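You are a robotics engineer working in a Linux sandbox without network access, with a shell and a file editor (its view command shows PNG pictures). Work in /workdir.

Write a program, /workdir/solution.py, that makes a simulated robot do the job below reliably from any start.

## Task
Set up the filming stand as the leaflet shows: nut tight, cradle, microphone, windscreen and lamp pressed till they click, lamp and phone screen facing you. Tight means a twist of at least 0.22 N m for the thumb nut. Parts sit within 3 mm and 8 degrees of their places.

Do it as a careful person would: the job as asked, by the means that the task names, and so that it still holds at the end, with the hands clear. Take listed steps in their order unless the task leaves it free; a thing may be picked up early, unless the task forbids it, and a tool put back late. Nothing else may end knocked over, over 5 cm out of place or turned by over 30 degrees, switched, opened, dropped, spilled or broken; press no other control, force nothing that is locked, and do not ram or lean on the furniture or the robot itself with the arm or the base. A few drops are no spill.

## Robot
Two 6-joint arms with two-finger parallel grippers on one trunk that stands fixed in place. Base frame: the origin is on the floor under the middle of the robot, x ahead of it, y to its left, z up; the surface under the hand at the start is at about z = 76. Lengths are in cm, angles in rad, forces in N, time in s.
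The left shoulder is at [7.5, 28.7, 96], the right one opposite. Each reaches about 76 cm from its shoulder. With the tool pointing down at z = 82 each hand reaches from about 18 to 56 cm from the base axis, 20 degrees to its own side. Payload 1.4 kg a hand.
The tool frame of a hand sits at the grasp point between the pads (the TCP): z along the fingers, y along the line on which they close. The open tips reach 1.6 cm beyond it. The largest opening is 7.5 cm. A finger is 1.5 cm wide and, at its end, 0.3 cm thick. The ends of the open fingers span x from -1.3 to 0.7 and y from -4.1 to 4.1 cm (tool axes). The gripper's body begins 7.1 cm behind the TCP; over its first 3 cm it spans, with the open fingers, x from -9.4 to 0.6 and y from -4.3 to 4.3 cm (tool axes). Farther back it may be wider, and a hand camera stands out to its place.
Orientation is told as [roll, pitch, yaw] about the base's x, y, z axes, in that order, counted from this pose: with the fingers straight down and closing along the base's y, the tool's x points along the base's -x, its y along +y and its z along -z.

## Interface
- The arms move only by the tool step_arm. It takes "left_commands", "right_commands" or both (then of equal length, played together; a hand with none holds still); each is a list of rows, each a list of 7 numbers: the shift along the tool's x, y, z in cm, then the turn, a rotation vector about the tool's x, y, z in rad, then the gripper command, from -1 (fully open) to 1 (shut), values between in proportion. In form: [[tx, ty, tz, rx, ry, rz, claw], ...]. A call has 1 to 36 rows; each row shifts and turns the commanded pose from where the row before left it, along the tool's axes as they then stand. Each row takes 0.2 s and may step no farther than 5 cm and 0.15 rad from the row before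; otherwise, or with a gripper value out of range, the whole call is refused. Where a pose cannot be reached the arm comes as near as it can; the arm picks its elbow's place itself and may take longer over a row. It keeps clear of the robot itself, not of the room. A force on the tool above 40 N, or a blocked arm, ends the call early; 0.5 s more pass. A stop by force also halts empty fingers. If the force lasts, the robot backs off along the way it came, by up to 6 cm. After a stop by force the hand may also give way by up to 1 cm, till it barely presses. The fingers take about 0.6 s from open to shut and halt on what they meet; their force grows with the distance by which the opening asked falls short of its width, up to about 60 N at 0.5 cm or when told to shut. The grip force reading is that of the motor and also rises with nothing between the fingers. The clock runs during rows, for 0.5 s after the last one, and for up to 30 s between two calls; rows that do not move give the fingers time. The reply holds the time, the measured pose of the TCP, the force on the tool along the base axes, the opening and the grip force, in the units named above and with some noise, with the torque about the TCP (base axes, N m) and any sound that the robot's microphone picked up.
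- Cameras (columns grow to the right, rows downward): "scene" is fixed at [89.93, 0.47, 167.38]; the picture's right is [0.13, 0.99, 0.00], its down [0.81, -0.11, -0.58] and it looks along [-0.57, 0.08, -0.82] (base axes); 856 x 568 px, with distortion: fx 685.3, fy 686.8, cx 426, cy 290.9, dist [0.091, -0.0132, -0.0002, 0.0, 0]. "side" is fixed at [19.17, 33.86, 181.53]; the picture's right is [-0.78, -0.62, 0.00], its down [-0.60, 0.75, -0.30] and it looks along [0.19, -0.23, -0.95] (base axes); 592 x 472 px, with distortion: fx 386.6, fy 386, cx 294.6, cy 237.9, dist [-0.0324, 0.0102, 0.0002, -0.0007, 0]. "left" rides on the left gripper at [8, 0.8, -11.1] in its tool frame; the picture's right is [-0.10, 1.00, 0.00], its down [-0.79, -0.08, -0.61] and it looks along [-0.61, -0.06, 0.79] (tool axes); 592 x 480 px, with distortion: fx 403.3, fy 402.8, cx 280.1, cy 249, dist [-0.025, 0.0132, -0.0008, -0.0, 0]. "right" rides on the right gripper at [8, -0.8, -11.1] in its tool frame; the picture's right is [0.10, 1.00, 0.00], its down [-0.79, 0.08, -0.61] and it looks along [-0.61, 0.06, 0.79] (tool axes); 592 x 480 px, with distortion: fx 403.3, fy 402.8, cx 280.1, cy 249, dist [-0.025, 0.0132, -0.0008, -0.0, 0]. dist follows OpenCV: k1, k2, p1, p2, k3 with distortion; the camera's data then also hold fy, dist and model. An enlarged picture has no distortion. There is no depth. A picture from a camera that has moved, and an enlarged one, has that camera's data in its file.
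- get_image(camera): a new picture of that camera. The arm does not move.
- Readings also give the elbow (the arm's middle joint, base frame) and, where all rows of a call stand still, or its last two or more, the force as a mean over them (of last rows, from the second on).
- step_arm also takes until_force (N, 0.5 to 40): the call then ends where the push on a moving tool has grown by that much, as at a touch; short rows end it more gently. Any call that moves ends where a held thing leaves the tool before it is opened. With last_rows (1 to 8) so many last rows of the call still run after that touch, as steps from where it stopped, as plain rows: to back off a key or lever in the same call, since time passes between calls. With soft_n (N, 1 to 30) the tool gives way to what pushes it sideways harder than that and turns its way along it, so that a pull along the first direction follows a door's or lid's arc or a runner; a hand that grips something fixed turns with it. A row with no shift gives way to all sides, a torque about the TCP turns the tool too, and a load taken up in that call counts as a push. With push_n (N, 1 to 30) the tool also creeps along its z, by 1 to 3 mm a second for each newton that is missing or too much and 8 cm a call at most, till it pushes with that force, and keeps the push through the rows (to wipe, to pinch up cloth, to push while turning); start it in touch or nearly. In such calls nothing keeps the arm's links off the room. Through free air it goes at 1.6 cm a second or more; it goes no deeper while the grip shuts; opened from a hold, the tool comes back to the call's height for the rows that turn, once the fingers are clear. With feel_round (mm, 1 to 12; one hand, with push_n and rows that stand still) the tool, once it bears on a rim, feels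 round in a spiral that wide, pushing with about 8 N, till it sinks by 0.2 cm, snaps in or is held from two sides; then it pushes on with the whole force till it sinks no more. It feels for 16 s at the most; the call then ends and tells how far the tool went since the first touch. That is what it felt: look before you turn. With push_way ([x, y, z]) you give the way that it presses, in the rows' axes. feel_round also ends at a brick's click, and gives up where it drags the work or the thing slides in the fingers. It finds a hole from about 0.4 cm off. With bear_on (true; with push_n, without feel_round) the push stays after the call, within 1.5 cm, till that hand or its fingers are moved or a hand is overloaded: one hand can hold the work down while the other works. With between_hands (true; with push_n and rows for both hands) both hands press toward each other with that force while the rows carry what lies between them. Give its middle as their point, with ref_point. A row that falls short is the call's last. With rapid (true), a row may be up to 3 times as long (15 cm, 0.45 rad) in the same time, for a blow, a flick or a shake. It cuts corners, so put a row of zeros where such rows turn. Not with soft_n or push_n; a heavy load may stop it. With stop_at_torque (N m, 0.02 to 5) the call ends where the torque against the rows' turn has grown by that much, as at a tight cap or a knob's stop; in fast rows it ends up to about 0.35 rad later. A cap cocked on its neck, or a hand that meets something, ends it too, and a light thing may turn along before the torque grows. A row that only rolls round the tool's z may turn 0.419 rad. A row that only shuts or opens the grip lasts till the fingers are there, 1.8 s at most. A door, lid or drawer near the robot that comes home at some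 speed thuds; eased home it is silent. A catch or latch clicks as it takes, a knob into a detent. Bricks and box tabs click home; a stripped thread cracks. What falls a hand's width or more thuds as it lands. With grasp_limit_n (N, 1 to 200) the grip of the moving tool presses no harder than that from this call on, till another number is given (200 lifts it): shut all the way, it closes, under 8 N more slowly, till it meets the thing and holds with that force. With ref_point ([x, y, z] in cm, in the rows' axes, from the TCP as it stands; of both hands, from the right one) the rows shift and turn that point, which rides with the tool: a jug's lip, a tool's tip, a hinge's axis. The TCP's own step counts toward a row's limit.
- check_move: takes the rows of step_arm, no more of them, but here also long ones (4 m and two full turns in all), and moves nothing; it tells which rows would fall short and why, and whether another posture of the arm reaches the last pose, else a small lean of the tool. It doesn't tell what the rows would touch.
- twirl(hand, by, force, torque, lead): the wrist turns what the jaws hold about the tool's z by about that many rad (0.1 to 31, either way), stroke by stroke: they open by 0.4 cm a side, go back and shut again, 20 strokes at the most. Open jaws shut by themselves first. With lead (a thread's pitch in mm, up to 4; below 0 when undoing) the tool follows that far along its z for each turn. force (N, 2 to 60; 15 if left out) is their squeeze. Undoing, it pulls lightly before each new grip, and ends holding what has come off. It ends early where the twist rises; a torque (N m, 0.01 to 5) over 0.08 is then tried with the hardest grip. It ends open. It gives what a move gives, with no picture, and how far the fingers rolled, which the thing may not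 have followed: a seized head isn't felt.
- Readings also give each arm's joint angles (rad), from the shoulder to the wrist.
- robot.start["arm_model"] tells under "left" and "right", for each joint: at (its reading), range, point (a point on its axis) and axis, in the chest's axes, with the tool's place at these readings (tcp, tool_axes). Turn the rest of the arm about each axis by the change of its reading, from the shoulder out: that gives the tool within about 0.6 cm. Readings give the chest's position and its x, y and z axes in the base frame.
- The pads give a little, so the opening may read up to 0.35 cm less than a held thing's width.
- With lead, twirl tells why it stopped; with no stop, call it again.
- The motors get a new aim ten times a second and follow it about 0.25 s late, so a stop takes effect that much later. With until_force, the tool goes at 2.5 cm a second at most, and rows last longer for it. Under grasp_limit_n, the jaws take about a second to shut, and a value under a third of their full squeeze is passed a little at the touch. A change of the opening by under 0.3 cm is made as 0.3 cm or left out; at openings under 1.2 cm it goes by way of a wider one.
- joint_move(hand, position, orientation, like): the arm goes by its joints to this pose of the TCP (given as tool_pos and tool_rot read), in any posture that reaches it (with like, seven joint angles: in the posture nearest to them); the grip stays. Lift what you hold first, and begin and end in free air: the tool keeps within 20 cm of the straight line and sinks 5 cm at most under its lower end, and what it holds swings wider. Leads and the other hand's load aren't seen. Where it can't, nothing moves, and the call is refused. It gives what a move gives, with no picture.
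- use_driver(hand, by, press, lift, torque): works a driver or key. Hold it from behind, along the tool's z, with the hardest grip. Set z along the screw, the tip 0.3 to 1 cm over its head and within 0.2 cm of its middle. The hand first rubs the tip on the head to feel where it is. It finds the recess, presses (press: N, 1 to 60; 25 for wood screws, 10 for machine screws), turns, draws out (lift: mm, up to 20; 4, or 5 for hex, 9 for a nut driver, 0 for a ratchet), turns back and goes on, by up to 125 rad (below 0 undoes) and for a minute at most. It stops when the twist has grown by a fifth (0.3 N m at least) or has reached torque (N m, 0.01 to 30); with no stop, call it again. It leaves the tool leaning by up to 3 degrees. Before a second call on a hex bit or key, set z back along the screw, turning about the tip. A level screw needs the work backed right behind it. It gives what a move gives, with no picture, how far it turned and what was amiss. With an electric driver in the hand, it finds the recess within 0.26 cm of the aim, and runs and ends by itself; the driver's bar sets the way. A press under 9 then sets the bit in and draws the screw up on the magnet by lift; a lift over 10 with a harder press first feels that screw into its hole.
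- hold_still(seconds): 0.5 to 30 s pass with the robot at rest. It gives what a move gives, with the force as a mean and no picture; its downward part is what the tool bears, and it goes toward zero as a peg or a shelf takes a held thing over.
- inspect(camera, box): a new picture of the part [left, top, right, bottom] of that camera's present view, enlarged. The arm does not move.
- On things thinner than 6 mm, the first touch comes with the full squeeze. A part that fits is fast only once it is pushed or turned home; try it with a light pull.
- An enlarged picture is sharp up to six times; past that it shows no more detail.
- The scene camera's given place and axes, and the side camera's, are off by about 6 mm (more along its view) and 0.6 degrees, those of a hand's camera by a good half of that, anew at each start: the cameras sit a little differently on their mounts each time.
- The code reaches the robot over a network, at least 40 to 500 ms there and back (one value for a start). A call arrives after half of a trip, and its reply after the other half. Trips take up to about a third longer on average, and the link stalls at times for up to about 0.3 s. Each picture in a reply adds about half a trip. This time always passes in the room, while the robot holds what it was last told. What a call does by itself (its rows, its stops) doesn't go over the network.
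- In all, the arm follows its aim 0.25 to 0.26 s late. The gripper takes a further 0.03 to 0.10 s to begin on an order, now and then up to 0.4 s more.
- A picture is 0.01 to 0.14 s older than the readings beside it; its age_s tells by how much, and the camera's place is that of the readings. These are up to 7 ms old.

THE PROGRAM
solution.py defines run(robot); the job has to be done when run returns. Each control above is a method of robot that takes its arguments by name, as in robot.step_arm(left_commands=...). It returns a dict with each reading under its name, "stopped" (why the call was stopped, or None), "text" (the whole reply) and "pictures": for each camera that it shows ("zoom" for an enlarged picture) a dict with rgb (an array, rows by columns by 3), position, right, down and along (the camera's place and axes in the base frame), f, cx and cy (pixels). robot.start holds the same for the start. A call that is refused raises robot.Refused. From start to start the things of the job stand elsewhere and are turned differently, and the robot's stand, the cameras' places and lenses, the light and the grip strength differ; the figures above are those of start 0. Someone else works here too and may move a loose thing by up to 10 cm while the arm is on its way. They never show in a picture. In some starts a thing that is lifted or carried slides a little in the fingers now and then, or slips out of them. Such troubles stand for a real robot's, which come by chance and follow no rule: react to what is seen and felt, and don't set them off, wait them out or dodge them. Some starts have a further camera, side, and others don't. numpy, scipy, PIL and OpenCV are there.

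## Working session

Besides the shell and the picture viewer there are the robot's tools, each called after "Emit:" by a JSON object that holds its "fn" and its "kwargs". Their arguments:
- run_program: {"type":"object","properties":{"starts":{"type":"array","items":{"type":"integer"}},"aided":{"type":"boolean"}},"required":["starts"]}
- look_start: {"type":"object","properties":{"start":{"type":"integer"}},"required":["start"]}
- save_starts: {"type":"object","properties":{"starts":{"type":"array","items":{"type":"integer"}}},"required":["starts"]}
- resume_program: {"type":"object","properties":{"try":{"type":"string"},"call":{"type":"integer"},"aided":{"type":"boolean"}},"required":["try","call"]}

Start 0 reads:
clock: 0.0
left_tool_pos: [25.85, 9.15, 99.04]
left_tool_rot: [0.008, -0.003, -0.003]
left_wrist_force: [0.1, -0.2, -0.3]
left_ft_torque: [-0.02, -0.02, -0.01]
left_grip_width: 7.5
left_grasp_force: 0.1
left_joint angles: [0.716, 0.185, 0.0, 1.581, 1.379, 1.58, 0.712]
left_elbow: [11.18, 25.5, 122.0]
right_tool_pos: [29.12, -15.97, 99.09]
right_tool_rot: [0.007, 0.002, 0.003]
right_wrist_force: [0.7, -0.2, -0.1]
right_ft_torque: [0.0, -0.05, 0.0]
right_grip_width: 7.5
right_grasp_force: 0.1
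right_joint angles: [0.468, 0.14, 0.0, 1.634, 1.368, 1.564, 0.464]
right_elbow: [10.99, -27.51, 122.11]
chest position: [0.01, -0.0, 95.97]
chest axes: [[1.0, -0.0002, 0.0], [0.0002, 1.0, 0.0], [0.0, 0.0, 1.0]]
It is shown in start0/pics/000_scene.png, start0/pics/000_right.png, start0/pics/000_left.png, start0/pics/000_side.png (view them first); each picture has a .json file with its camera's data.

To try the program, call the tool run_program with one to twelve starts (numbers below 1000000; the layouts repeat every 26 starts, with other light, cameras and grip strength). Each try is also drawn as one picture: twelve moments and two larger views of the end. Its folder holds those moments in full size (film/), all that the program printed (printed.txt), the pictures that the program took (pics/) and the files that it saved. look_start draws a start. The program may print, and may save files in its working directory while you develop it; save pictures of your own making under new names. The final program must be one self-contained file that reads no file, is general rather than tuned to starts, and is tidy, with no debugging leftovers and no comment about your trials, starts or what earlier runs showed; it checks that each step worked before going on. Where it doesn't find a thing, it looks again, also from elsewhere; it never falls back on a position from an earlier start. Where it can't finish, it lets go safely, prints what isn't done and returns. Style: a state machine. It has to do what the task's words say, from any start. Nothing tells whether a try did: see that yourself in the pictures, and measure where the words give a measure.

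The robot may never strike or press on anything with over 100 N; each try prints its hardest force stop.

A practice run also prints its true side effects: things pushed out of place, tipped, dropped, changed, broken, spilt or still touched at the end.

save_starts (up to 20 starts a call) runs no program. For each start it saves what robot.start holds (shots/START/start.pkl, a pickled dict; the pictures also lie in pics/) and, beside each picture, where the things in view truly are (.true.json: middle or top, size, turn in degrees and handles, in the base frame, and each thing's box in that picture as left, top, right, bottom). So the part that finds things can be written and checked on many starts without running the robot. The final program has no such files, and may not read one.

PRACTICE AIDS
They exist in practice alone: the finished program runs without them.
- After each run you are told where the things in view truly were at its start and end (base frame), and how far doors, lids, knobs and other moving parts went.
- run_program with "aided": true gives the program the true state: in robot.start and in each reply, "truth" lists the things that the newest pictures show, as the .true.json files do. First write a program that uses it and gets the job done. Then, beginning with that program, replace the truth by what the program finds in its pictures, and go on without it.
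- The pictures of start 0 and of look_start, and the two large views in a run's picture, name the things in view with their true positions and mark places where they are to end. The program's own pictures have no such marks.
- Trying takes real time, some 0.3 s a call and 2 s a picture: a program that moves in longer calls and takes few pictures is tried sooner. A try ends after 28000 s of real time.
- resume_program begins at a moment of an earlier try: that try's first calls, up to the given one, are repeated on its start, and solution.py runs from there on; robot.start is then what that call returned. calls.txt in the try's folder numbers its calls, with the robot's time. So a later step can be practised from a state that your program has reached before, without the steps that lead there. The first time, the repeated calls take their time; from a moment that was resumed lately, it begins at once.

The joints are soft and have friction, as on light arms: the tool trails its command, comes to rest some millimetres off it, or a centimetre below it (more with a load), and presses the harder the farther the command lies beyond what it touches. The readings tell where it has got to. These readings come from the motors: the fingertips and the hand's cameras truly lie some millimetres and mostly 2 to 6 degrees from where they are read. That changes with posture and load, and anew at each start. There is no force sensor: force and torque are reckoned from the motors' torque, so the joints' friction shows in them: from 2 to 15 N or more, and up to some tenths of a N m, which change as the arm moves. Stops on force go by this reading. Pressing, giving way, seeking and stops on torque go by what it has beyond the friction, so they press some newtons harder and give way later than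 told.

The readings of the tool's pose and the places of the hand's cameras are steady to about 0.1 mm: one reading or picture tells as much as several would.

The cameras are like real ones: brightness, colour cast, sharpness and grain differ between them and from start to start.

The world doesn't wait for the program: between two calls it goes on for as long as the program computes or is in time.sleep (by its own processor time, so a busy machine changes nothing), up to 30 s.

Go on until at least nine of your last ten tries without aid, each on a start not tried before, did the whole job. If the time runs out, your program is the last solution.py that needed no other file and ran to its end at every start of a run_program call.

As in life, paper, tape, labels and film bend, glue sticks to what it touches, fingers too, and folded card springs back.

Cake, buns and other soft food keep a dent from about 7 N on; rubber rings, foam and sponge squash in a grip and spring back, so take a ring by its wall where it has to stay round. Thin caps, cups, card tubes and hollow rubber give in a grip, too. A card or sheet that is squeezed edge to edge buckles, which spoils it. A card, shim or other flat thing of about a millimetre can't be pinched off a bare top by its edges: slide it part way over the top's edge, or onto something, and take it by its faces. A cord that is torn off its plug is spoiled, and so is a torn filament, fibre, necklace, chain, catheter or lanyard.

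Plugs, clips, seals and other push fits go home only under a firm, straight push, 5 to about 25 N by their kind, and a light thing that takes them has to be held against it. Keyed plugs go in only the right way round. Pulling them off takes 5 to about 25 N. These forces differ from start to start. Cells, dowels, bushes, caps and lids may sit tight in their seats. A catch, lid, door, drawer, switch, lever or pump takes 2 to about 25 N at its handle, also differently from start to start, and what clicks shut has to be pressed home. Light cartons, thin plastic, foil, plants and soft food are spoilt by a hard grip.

```bash
cd /workdir; ls -laR . | head -50; cat start0/pics/*.json; nproc; free -g; python3 -V
```

```text
.:
total 16
drwxr-xr-x  4 agent agent 4096 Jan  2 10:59 .
drwxr-xr-x 22 root  root  4096 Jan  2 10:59 ..
drwxr-xr-x  2 agent agent 4096 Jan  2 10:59 pics
drwxr-xr-x  3 agent agent 4096 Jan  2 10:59 start0

./pics:
total 8
drwxr-xr-x 2 agent agent 4096 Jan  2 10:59 .
drwxr-xr-x 4 agent agent 4096 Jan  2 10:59 ..

./start0:
total 12
drwxr-xr-x 3 agent agent 4096 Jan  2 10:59 .
drwxr-xr-x 4 agent agent 4096 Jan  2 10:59 ..
drwxr-xr-x 2 agent agent 4096 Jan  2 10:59 pics

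./start0/pics:
total 1848
drwxr-xr-x 2 agent agent   4096 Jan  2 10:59 .
drwxr-xr-x 3 agent agent   4096 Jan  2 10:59 ..
-rw-r--r-- 1 agent agent    270 Jan  1  1970 000_left.json
-rw-r--r-- 1 agent agent 399765 Jan  1  1970 000_left.png
-rw-r--r-- 1 agent agent    268 Jan  1  1970 000_right.json
-rw-r--r-- 1 agent agent 387235 Jan  1  1970 000_right.png
-rw-r--r-- 1 agent agent    268 Jan  1  1970 000_scene.json
-rw-r--r-- 1 agent agent 611419 Jan  1  1970 000_scene.png
-rw-r--r-- 1 agent agent    275 Jan  1  1970 000_side.json
-rw-r--r-- 1 agent agent 460132 Jan  1  1970 000_side.png
{"position": [17.78, 9.78, 109.98], "right": [0.1022, 0.9947, 0.0085], "down": [0.7852, -0.086, 0.6132], "along": [0.6108, -0.056, -0.7898], "f": 403.3, "cx": 280.1, "cy": 249.0, "fy": 402.8, "dist": [-0.025, 0.0132, -0.0008, -0.0, 0], "model": "radial", "age_s": 0.039}{"position": [21.12, -16.9, 110.15], "right": [-0.0995, 0.995, 0.0067], "down": [0.7888, 0.0749, 0.61], "along": [0.6065, 0.066, -0.7923], "f": 403.3, "cx": 280.1, "cy": 249.0, "fy": 402.8, "dist": [-0.025, 0.0132, -0.0008, -0.0, 0], "model": "radial", "age_s": 0.045}{"position": [89.93, 0.47, 167.38], "right": [0.131, 0.9914, 0.0], "down": [0.8106, -0.1071, -0.5757], "along": [-0.5708, 0.0754, -0.8176], "f": 685.3, "cx": 426.0, "cy": 290.9, "fy": 686.8, "dist": [0.091, -0.0132, -0.0002, 0.0, 0], "model": "radial", "age_s": 0.112}{"position": [19.17, 33.86, 181.53], "right": [-0.7815, -0.6239, 0.0], "down": [-0.5957, 0.7463, -0.297], "along": [0.1853, -0.2321, -0.9549], "f": 386.6, "cx": 294.6, "cy": 237.9, "fy": 386.0, "dist": [-0.0324, 0.0102, 0.0002, -0.0007, 0], "model": "radial", "age_s": 0.104}2
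               total        used        free      shared  buff/cache   available
Mem:               3           0           3           0           0           3
Swap:              0           0           0
Python 3.13.15
```

View /workdir/start0/pics/000_scene.png

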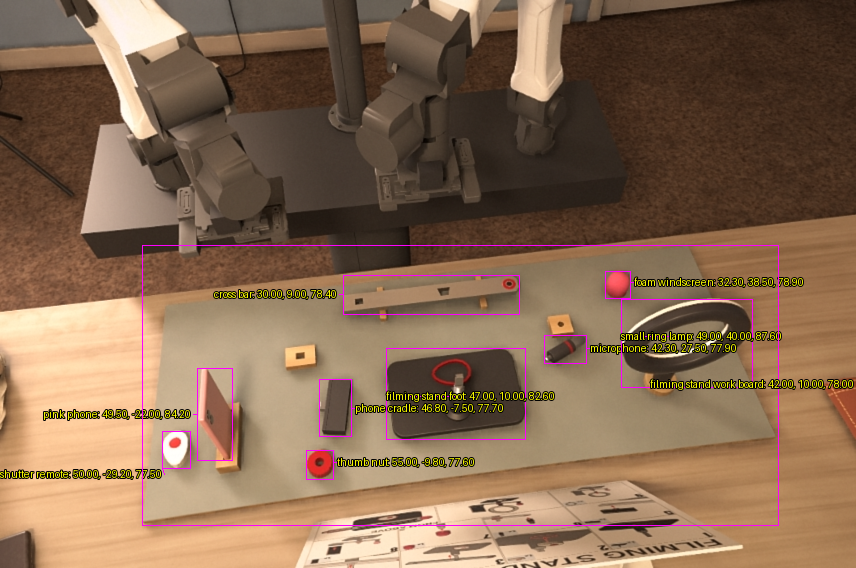

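View /workdir/start0/pics/000_right.png

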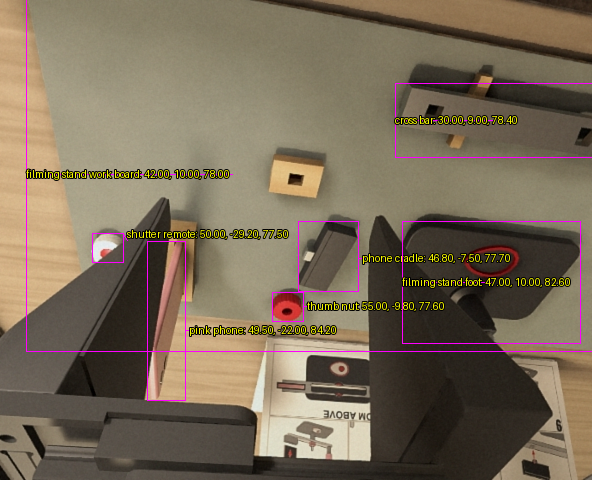

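View /workdir/start0/pics/000_left.png

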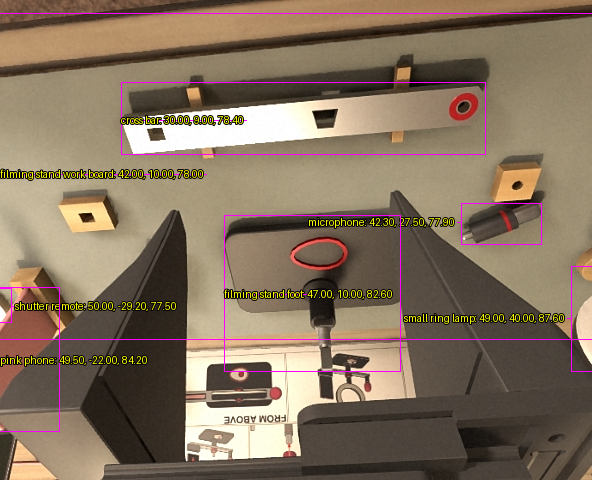

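View /workdir/start0/pics/000_side.png

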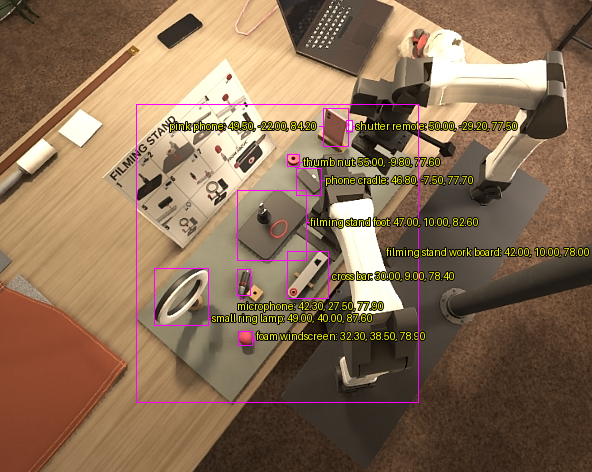

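Emit:
{"fn": "save_starts", "kwargs": {"starts": [0,1,2,3,4,5,6,7,8,9,10,11,12]}}

```text
shots/0: start.pkl, pics/000_scene.true.json, pics/000_right.true.json, pics/000_left.true.json, pics/000_side.true.json
shots/1: start.pkl, pics/000_scene.true.json, pics/000_right.true.json, pics/000_left.true.json, pics/000_side.true.json
shots/2: start.pkl, pics/000_scene.true.json, pics/000_right.true.json, pics/000_left.true.json, pics/000_side.true.json
shots/3: start.pkl, pics/000_scene.true.json, pics/000_right.true.json, pics/000_left.true.json, pics/000_side.true.json
shots/4: start.pkl, pics/000_scene.true.json, pics/000_right.true.json, pics/000_left.true.json, pics/000_side.true.json
shots/5: start.pkl, pics/000_scene.true.json, pics/000_right.true.json, pics/000_left.true.json, pics/000_side.true.json
shots/6: start.pkl, pics/000_scene.true.json, pics/000_right.true.json, pics/000_left.true.json, pics/000_side.true.json
shots/7: start.pkl, pics/000_scene.true.json, pics/000_right.true.json, pics/000_left.true.json, pics/000_side.true.json
shots/8: start.pkl, pics/000_scene.true.json, pics/000_right.true.json, pics/000_left.true.json, pics/000_side.true.json
shots/9: start.pkl, pics/000_scene.true.json, pics/000_right.true.json, pics/000_left.true.json, pics/000_side.true.json
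shots/10: start.pkl, pics/000_scene.true.json, pics/000_right.true.json, pics/000_left.true.json, pics/000_side.true.json
shots/11: start.pkl, pics/000_scene.true.json, pics/000_right.true.json, pics/000_left.true.json, pics/000_side.true.json
shots/12: start.pkl, pics/000_scene.true.json, pics/000_right.true.json, pics/000_left.true.json, pics/000_side.true.json
```

Emit:
{"fn": "look_start", "kwargs": {"start": 1}}

```text
clock: 0.0
left_tool_pos: [27.04, 4.32, 99.23]
left_tool_rot: [0.0, -0.009, -0.005]
left_wrist_force: [-0.5, 0.2, 0.2]
left_ft_torque: [0.01, 0.01, 0.0]
left_grip_width: 7.51
left_grasp_force: 0.1
left_joint angles: [0.794, 0.344, 0.0, 1.37, 1.421, 1.578, 0.789]
left_elbow: [13.6, 22.18, 120.89]
right_tool_pos: [31.42, -23.68, 99.13]
right_tool_rot: [0.007, 0.0, 0.0]
right_wrist_force: [-0.4, -0.2, 0.3]
right_ft_torque: [-0.02, -0.01, 0.03]
right_grip_width: 7.51
right_grasp_force: 0.1
right_joint angles: [0.206, 0.122, 0.0, 1.651, 1.367, 1.564, 0.204]
right_elbow: [11.09, -28.92, 122.19]
chest position: [0.01, 0.0, 95.99]
chest axes: [[1.0, -0.0002, 0.0], [0.0002, 1.0, 0.0], [0.0, 0.0, 1.0]]
pictures: runs/002_start1/pics/000_scene.png, runs/002_start1/pics/000_right.png, runs/002_start1/pics/000_left.png, runs/002_start1/pics/000_side.png
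```

```bash
cd /workdir; cat shots/0/pics/000_scene.true.json | python3 -m json.tool --compact; echo; cat shots/0/pics/000_left.true.json; echo; python3 -c "
import pickle
d=pickle.load(open('shots/0/start.pkl','rb'))
for k,v in d.items():
    if k=='pictures':
        for c,p in v.items(): print(c,{a:(b if a!='rgb' else b.shape) for a,b in p.items()})
    else: print(k,v)
"; pip list 2>/dev/null
```

```text
{"time_s":0.0,"things":[{"name":"shutter remote","centre":[50.0,-29.2,77.5],"size":[5.0,3.3,1.3],"yaw":6.0,"tilt":0,"foot_top_z":[76.9,78.2],"box":[162,431,190,468]},{"name":"cross bar","centre":[30.0,9.0,78.4],"size":[27.8,3.0,1.0],"yaw":-90.0,"tilt":0,"foot_top_z":[77.9,78.9],"box":[343,275,519,314]},{"name":"pink phone","centre":[49.5,-22.0,84.2],"size":[7.2,0.8,14.7],"yaw":0.0,"tilt":0,"foot_top_z":[76.9,91.6],"box":[197,368,232,460]},{"name":"thumb nut","centre":[55.0,-9.8,77.6],"size":[3.5,3.5,1.5],"yaw":160.0,"tilt":0,"foot_top_z":[76.9,78.4],"box":[306,450,333,479]},{"name":"phone cradle","centre":[46.8,-7.5,77.7],"size":[7.9,1.6,4.1],"yaw":170.0,"tilt":90,"foot_top_z":[76.9,78.5],"box":[319,379,351,436]},{"name":"microphone","centre":[42.3,27.5,77.9],"size":[2.1,2.1,7.1],"yaw":114.0,"tilt":90,"foot_top_z":[76.9,79.0],"box":[544,335,586,363]},{"name":"foam windscreen","centre":[32.3,38.5,78.9],"size":[3.4,3.4,4.0],"yaw":-63.0,"tilt":0,"foot_top_z":[76.9,80.9],"box":[605,271,630,298]},{"name":"small ring lamp","centre":[49.0,40.0,87.6],"size":[16.0,2.4,19.1],"yaw":-90.0,"tilt":0,"foot_top_z":[78.1,97.2],"box":[621,299,752,387]},{"name":"filming stand work board","centre":[42.0,10.0,78.0],"size":[86.0,34.0,4.1],"yaw":-90.0,"tilt":0,"foot_top_z":[76.0,80.1],"box":[142,245,778,525]},{"name":"filming stand foot","centre":[47.0,10.0,82.6],"size":[19.0,12.0,11.4],"yaw":-90.0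,"tilt":0,"foot_top_z":[76.9,88.3],"box":[386,348,525,439]}]}

{"time_s": 0.0, "things": [{"name": "shutter remote", "centre": [50.0, -29.2, 77.5], "size": [5.0, 3.3, 1.3], "yaw": 6.0, "tilt": 0, "foot_top_z": [76.9, 78.2], "box": [-29, 288, 11, 322]}, {"name": "cross bar", "centre": [30.0, 9.0, 78.4], "size": [27.8, 3.0, 1.0], "yaw": -90.0, "tilt": 0, "foot_top_z": [77.9, 78.9], "box": [121, 82, 485, 154]}, {"name": "pink phone", "centre": [49.5, -22.0, 84.2], "size": [7.2, 0.8, 14.7], "yaw": 0.0, "tilt": 0, "foot_top_z": [76.9, 91.6], "box": [-34, 287, 59, 431]}, {"name": "thumb nut", "centre": [55.0, -9.8, 77.6], "size": [3.5, 3.5, 1.5], "yaw": 160.0, "tilt": 0, "foot_top_z": [76.9, 78.4]}, {"name": "phone cradle", "centre": [46.8, -7.5, 77.7], "size": [7.9, 1.6, 4.1], "yaw": 170.0, "tilt": 90, "foot_top_z": [76.9, 78.5]}, {"name": "microphone", "centre": [42.3, 27.5, 77.9], "size": [2.1, 2.1, 7.1], "yaw": 114.0, "tilt": 90, "foot_top_z": [76.9, 79.0], "box": [461, 203, 541, 244]}, {"name": "foam windscreen", "centre": [32.3, 38.5, 78.9], "size": [3.4, 3.4, 4.0], "yaw": -63.0, "tilt": 0, "foot_top_z": [76.9, 80.9]}, {"name": "small ring lamp", "centre": [49.0, 40.0, 87.6], "size": [16.0, 2.4, 19.1], "yaw": -90.0, "tilt": 0, "foot_top_z": [78.1, 97.2], "box": [571, 266, 595, 371]}, {"name": "filming stand work board", "centre": [42.0, 10.0, 78.0], "size": [86.0, 34.0, 4.1], "yaw": -90.0, "tilt": 0, "foot_top_z": [76.0, 80.1], "box": [-34, 13, 594, 339]}, {"name": "filming stand foot", "centre": [47.0, 10.0, 82.6], "size": [19.0, 12.0, 11.4], "yaw": -90.0, "tilt": 0, "foot_top_z": [76.9, 88.3], "box": [224, 215, 400, 371]}]}
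stopped None
text clock: 0.0
left_tool_pos: [25.85, 9.15, 99.04]
left_tool_rot: [0.008, -0.003, -0.003]
left_wrist_force: [0.1, -0.2, -0.3]
left_ft_torque: [-0.02, -0.02, -0.01]
left_grip_width: 7.5
left_grasp_force: 0.1
left_joint angles: [0.716, 0.185, 0.0, 1.581, 1.379, 1.58, 0.712]
left_elbow: [11.18, 25.5, 122.0]
right_tool_pos: [29.12, -15.97, 99.09]
right_tool_rot: [0.007, 0.002, 0.003]
right_wrist_force: [0.7, -0.2, -0.1]
right_ft_torque: [0.0, -0.05, 0.0]
right_grip_width: 7.5
right_grasp_force: 0.1
right_joint angles: [0.468, 0.14, 0.0, 1.634, 1.368, 1.564, 0.464]
right_elbow: [10.99, -27.51, 122.11]
chest position: [0.01, -0.0, 95.97]
chest axes: [[1.0, -0.0002, 0.0], [0.0002, 1.0, 0.0], [0.0, 0.0, 1.0]]
clock 0.0
left_tool_pos [25.85, 9.15, 99.04]
left_tool_rot [0.008, -0.003, -0.003]
left_wrist_force [0.1, -0.2, -0.3]
left_ft_torque [-0.02, -0.02, -0.01]
left_grip_width 7.5
left_grasp_force 0.1
left_joint angles [0.716, 0.185, 0.0, 1.581, 1.379, 1.58, 0.712]
left_elbow [11.18, 25.5, 122.0]
right_tool_pos [29.12, -15.97, 99.09]
right_tool_rot [0.007, 0.002, 0.003]
right_wrist_force [0.7, -0.2, -0.1]
right_ft_torque [0.0, -0.05, 0.0]
right_grip_width 7.5
right_grasp_force 0.1
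right_joint angles [0.468, 0.14, 0.0, 1.634, 1.368, 1.564, 0.464]
right_elbow [10.99, -27.51, 122.11]
chest position [0.01, -0.0, 95.97]
chest axes [[1.0, -0.0002, 0.0], [0.0002, 1.0, 0.0], [0.0, 0.0, 1.0]]
scene {'position': array([ 89.93,   0.47, 167.38]), 'right': array([0.131 , 0.9914, 0.    ]), 'down': array([ 0.8106, -0.1071, -0.5757]), 'along': array([-0.5708,  0.0754, -0.8176]), 'f': 685.3, 'cx': 426.0, 'cy': 290.9, 'fy': 686.8, 'dist': array([ 0.091 , -0.0132, -0.0002,  0.    ,  0.    ]), 'model': 'radial', 'age_s': 0.112, 'rgb': (568, 856, 3)}
right {'position': array([ 21.12, -16.9 , 110.15]), 'right': array([-0.0995,  0.995 ,  0.0067]), 'down': array([0.7888, 0.0749, 0.61  ]), 'along': array([ 0.6065,  0.066 , -0.7923]), 'f': 403.3, 'cx': 280.1, 'cy': 249.0, 'fy': 402.8, 'dist': array([-0.025 ,  0.0132, -0.0008, -0.    ,  0.    ]), 'model': 'radial', 'age_s': 0.045, 'rgb': (480, 592, 3)}
left {'position': array([ 17.78,   9.78, 109.98]), 'right': array([0.1022, 0.9947, 0.0085]), 'down': array([ 0.7852, -0.086 ,  0.6132]), 'along': array([ 0.6108, -0.056 , -0.7898]), 'f': 403.3, 'cx': 280.1, 'cy': 249.0, 'fy': 402.8, 'dist': array([-0.025 ,  0.0132, -0.0008, -0.    ,  0.    ]), 'model': 'radial', 'age_s': 0.039, 'rgb': (480, 592, 3)}
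side {'position': array([ 19.17,  33.86, 181.53]), 'right': array([-0.7815, -0.6239,  0.    ]), 'down': array([-0.5957,  0.7463, -0.297 ]), 'along': array([ 0.1853, -0.2321, -0.9549]), 'f': 386.6, 'cx': 294.6, 'cy': 237.9, 'fy': 386.0, 'dist': array([-0.0324,  0.0102,  0.0002, -0.0007,  0.    ]), 'model': 'radial', 'age_s': 0.104, 'rgb': (472, 592, 3)}
arm_model {'left': {'at': [0.71558, 0.18483, 0.0, 1.58127, 1.37898, 1.58005, 0.71227], 'range': [[-2.58309, 3.01942], [-1.53589, 2.05949], [0.0, 0.0], [0.03491, 3.05433], [-1.53589, 1.53589], [0.03491, 3.10669], [-2.05949, 2.05949]], 'point': [[6.0, 30.0, -4.09], [7.51, 28.69, 0.0], [7.51, 28.69, 0.0], [11.17, 25.5, 25.95], [30.19, 8.97, 27.08], [33.15, 6.4, 19.67], [30.18, 9.02, 16.15]], 'axis': [[0.0, 0.0, -1.0], [0.656, 0.7547, 0.0], [0.0, 0.0, 0.0], [0.656, 0.7547, 0.0], [0.656, 0.7547, 0.0], [0.7547, -0.656, -0.0035], [-0.0034, -0.0092, 1.0]], 'slides': [False, False, False, False, False, False, False], 'tcp': [25.83, 9.16, 3.04], 'tool_axes': [[-1.0, 0.0034, -0.0034], [0.0034, 1.0, 0.0092], [0.0034, 0.0092, -1.0]]}, 'right': {'at': [0.46757, 0.13893, 0.0, 1.63328, 1.36781, 1.56312, 0.46408], 'range': [[-2.58309, 3.01942], [-1.53589, 2.05949], [0.0, 0.0], [0.03491, 3.05433], [-1.53589, 1.53589], [0.03491, 3.10669], [-2.05949, 2.05949]], 'point': [[6.0, -30.0, -4.09], [7.78, -29.1, 0.0], [7.78, -29.1, 0.0], [11.05, -27.45, 26.15], [33.55, -16.09, 27.12], [37.08, -14.3, 19.73], [33.55, -16.06, 16.19]], 'axis': [[0.0, 0.0, 1.0], [-0.4507, 0.8927, 0.0], [0.0, 0.0, 0.0], [-0.4507, 0.8927, 0.0], [-0.4507, 0.8927, 0.0], [-0.8927, -0.4507, -0.0016], [-0.0021, 0.0075, -1.0]], 'slides': [False, False, False, False, False, False, False], 'tcp': [29.12, -15.97, 3.1], 'tool_axes': [[-1.0, -0.0035, 0.002], [-0.0035, 1.0, 0.0076], [-0.0021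, 0.0075, -1.0]]}}
```

View /workdir/runs/002_start1/pics/000_scene.png

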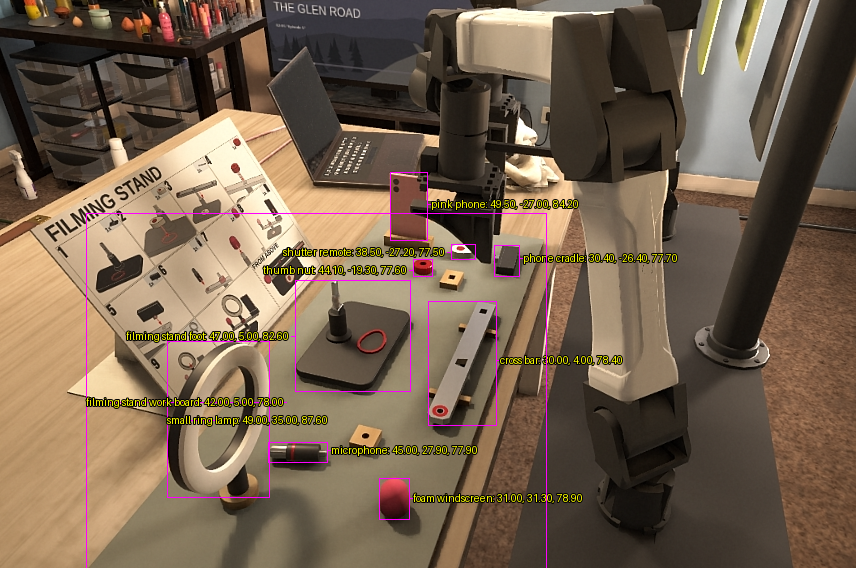

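View /workdir/runs/002_start1/pics/000_side.png

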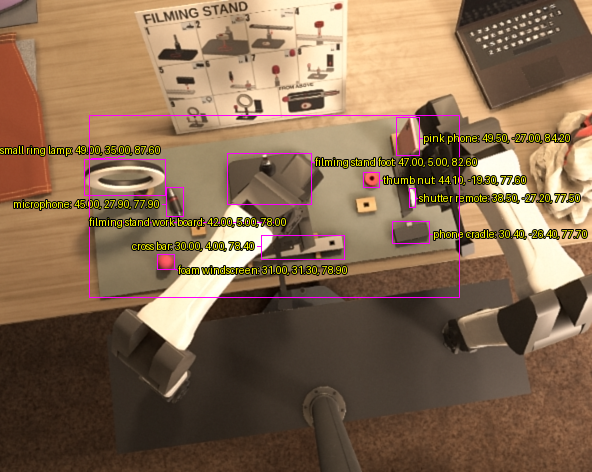

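Emit:
{"fn": "save_starts", "kwargs": {"starts": [13,14,15,16,17,18,19,20,21,22,23,24,25]}}

```text
shots/13: start.pkl, pics/000_scene.true.json, pics/000_right.true.json, pics/000_left.true.json, pics/000_side.true.json
shots/14: start.pkl, pics/000_scene.true.json, pics/000_right.true.json, pics/000_left.true.json, pics/000_side.true.json
shots/15: start.pkl, pics/000_scene.true.json, pics/000_right.true.json, pics/000_left.true.json, pics/000_side.true.json
shots/16: start.pkl, pics/000_scene.true.json, pics/000_right.true.json, pics/000_left.true.json, pics/000_side.true.json
shots/17: start.pkl, pics/000_scene.true.json, pics/000_right.true.json, pics/000_left.true.json, pics/000_side.true.json
shots/18: start.pkl, pics/000_scene.true.json, pics/000_right.true.json, pics/000_left.true.json, pics/000_side.true.json
shots/19: start.pkl, pics/000_scene.true.json, pics/000_right.true.json, pics/000_left.true.json, pics/000_side.true.json
shots/20: start.pkl, pics/000_scene.true.json, pics/000_right.true.json, pics/000_left.true.json, pics/000_side.true.json
shots/21: start.pkl, pics/000_scene.true.json, pics/000_right.true.json, pics/000_left.true.json, pics/000_side.true.json
shots/22: start.pkl, pics/000_scene.true.json, pics/000_right.true.json, pics/000_left.true.json, pics/000_side.true.json
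shots/23: start.pkl, pics/000_scene.true.json, pics/000_right.true.json, pics/000_left.true.json, pics/000_side.true.json
shots/24: start.pkl, pics/000_scene.true.json, pics/000_right.true.json, pics/000_left.true.json, pics/000_side.true.json
shots/25: start.pkl, pics/000_scene.true.json, pics/000_right.true.json, pics/000_left.true.json, pics/000_side.true.json
```

```bash
cd /workdir; cat > solution.py <<'E'
import numpy as np
def run(robot):
    r=robot.inspect(camera='side', box=[130,0,350,140])
    r=robot.inspect(camera='side', box=[135,5,245,75])
    r=robot.inspect(camera='side', box=[235,5,345,75])
    r=robot.inspect(camera='side', box=[145,65,255,135])
    r=robot.inspect(camera='side', box=[235,65,345,135])
    print(r['text'])
    print({k:v for k,v in r['pictures']['zoom'].items() if k!='rgb'}, r['pictures']['zoom']['rgb'].shape)
    # tilt right hand up to look at leaflet
    r=robot.step_arm(right_commands=[[0,0,-1,0,0,0,-1]]*8, left_commands=[[0,0,-1,0,0,0,-1]]*8)
    print(r['text'])
    r=robot.step_arm(left_commands=[[0,0,0,0,-0.1,0,-1]]*8)
    print(r['text'])
    r=robot.get_image(camera='left')
    print(r['text'])
    print(r.keys())
E
```

```text
(no output)
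```

Emit:
{"fn": "run_program", "kwargs": {"starts": [1], "aided": true}}

```text
start 1: the program ran to its end; ended at 4 s after 8 calls; force stops 0; side effects: none; picture: runs/004_start1/film.png
truly, at the start (base frame, cm): shutter remote middle [38.5, -27.2, 77.5], turned -168.0 degrees; cross bar middle [30.0, 4.0, 78.4], turned -90.0 degrees; pink phone middle [49.5, -27.0, 84.2], turned 0.0 degrees; thumb nut middle [44.1, -19.3, 77.6], turned 135.0 degrees; phone cradle middle [30.4, -26.4, 77.7], turned -86.0 degrees; microphone middle [45.0, 27.9, 77.9], turned 15.0 degrees; foam windscreen middle [31.0, 31.3, 78.9], turned -55.0 degrees; small ring lamp middle [49.0, 35.0, 87.6], turned -90.0 degrees; filming stand work board middle [42.0, 5.0, 78.0], turned -90.0 degrees; filming stand foot middle [47.0, 5.0, 82.6], turned -90.0 degrees
truly, at the end (base frame, cm): shutter remote middle [38.5, -27.2, 77.5], turned -168.0 degrees; cross bar middle [30.0, 4.0, 78.4], turned -90.0 degrees; pink phone middle [49.5, -27.0, 84.2], turned 0.0 degrees; thumb nut middle [44.1, -19.3, 77.6], turned 135.0 degrees; phone cradle middle [30.4, -26.4, 77.7], turned -86.0 degrees; microphone middle [45.0, 27.9, 77.9], turned 15.0 degrees; foam windscreen middle [31.0, 31.3, 78.9], turned -55.0 degrees; small ring lamp middle [49.0, 35.0, 87.6], turned -90.0 degrees; filming stand work board middle [42.0, 5.0, 78.0], turned -90.0 degrees; filming stand foot middle [47.0, 5.0, 82.6], turned -90.0 degrees
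5.35 times; it has an f, cx and cy of its own
{'position': array([ 18.06,   2.76, 181.94]), 'right': array([-0.1428, -0.9898,  0.    ]), 'down': array([-0.9792,  0.1413, -0.1456]), 'along': array([ 0.1441, -0.0208, -0.9893]), 'f': 2393.6, 'cx': 320.4, 'cy': 980.6, 'age_s': 0.094} (476, 592, 3)
clock: 1.8
left_tool_pos: [26.91, 4.5, 102.01]
left_tool_rot: [-0.005, -0.016, -0.005]
left_wrist_force: [-1.8, 1.9, -1.3]
left_ft_torque: [0.01, -0.02, -0.03]
left_grip_width: 7.51
left_grasp_force: 0.0
left_joint angles: [0.792, 0.346, 0.0, 1.257, 1.525, 1.578, 0.789]
left_elbow: [13.72, 22.19, 120.79]
left hand out of reach, approached as far as the arm can: row 4 (row 4: joint 4 at its end (1 is at the shoulder); short by 1.2 cm and 0.0 rad)
right_tool_pos: [31.29, -23.72, 103.07]
right_tool_rot: [0.009, -0.004, 0.0]
right_wrist_force: [-2.1, -1.1, -1.5]
right_ft_torque: [0.0, -0.01, -0.01]
right_grip_width: 7.51
right_grasp_force: 0.0
right_joint angles: [0.204, 0.133, 0.0, 1.482, 1.524, 1.564, 0.204]
right_elbow: [11.39, -28.88, 122.19]
left joints allow a turn about the tool's z of: [0.175, -1.222]
right joints allow a turn about the tool's z of: [1.92, -2.443]
chest position: [0.01, 0.0, 95.99]
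chest axes: [[1.0, 0.0, 0.0], [0.0, 1.0, 0.0], [0.0, 0.0, 1.0]]
clock: 3.9
left_tool_pos: [26.94, 4.46, 101.92]
left_tool_rot: [0.003, -0.797, -0.01]
left_wrist_force: [0.8, -0.7, 1.0]
left_ft_torque: [0.02, 0.05, -0.02]
left_grip_width: 7.51
left_grasp_force: 0.1
left_joint angles: [1.127, -0.075, 0.0, 1.841, 0.956, 2.272, 0.963]
left_elbow: [6.0, 30.01, 122.3]
right_tool_pos: [31.25, -23.74, 103.08]
right_tool_rot: [0.007, -0.002, 0.0]
right_wrist_force: [-2.4, -0.2, -0.9]
right_ft_torque: [-0.02, -0.02, -0.03]
right_grip_width: 7.51
right_grasp_force: 0.0
right_joint angles: [0.204, 0.133, 0.0, 1.482, 1.525, 1.564, 0.204]
right_elbow: [11.39, -28.88, 122.19]
left joints allow a turn about the tool's z of: [3.142, -1.047]
chest position: [0.01, 0.0, 95.99]
chest axes: [[1.0, 0.0, 0.0], [0.0, 1.0, 0.0], [0.0, 0.0, 1.0]]
taken
dict_keys(['stopped', 'text', 'taken', 'truth', 'pictures'])
```

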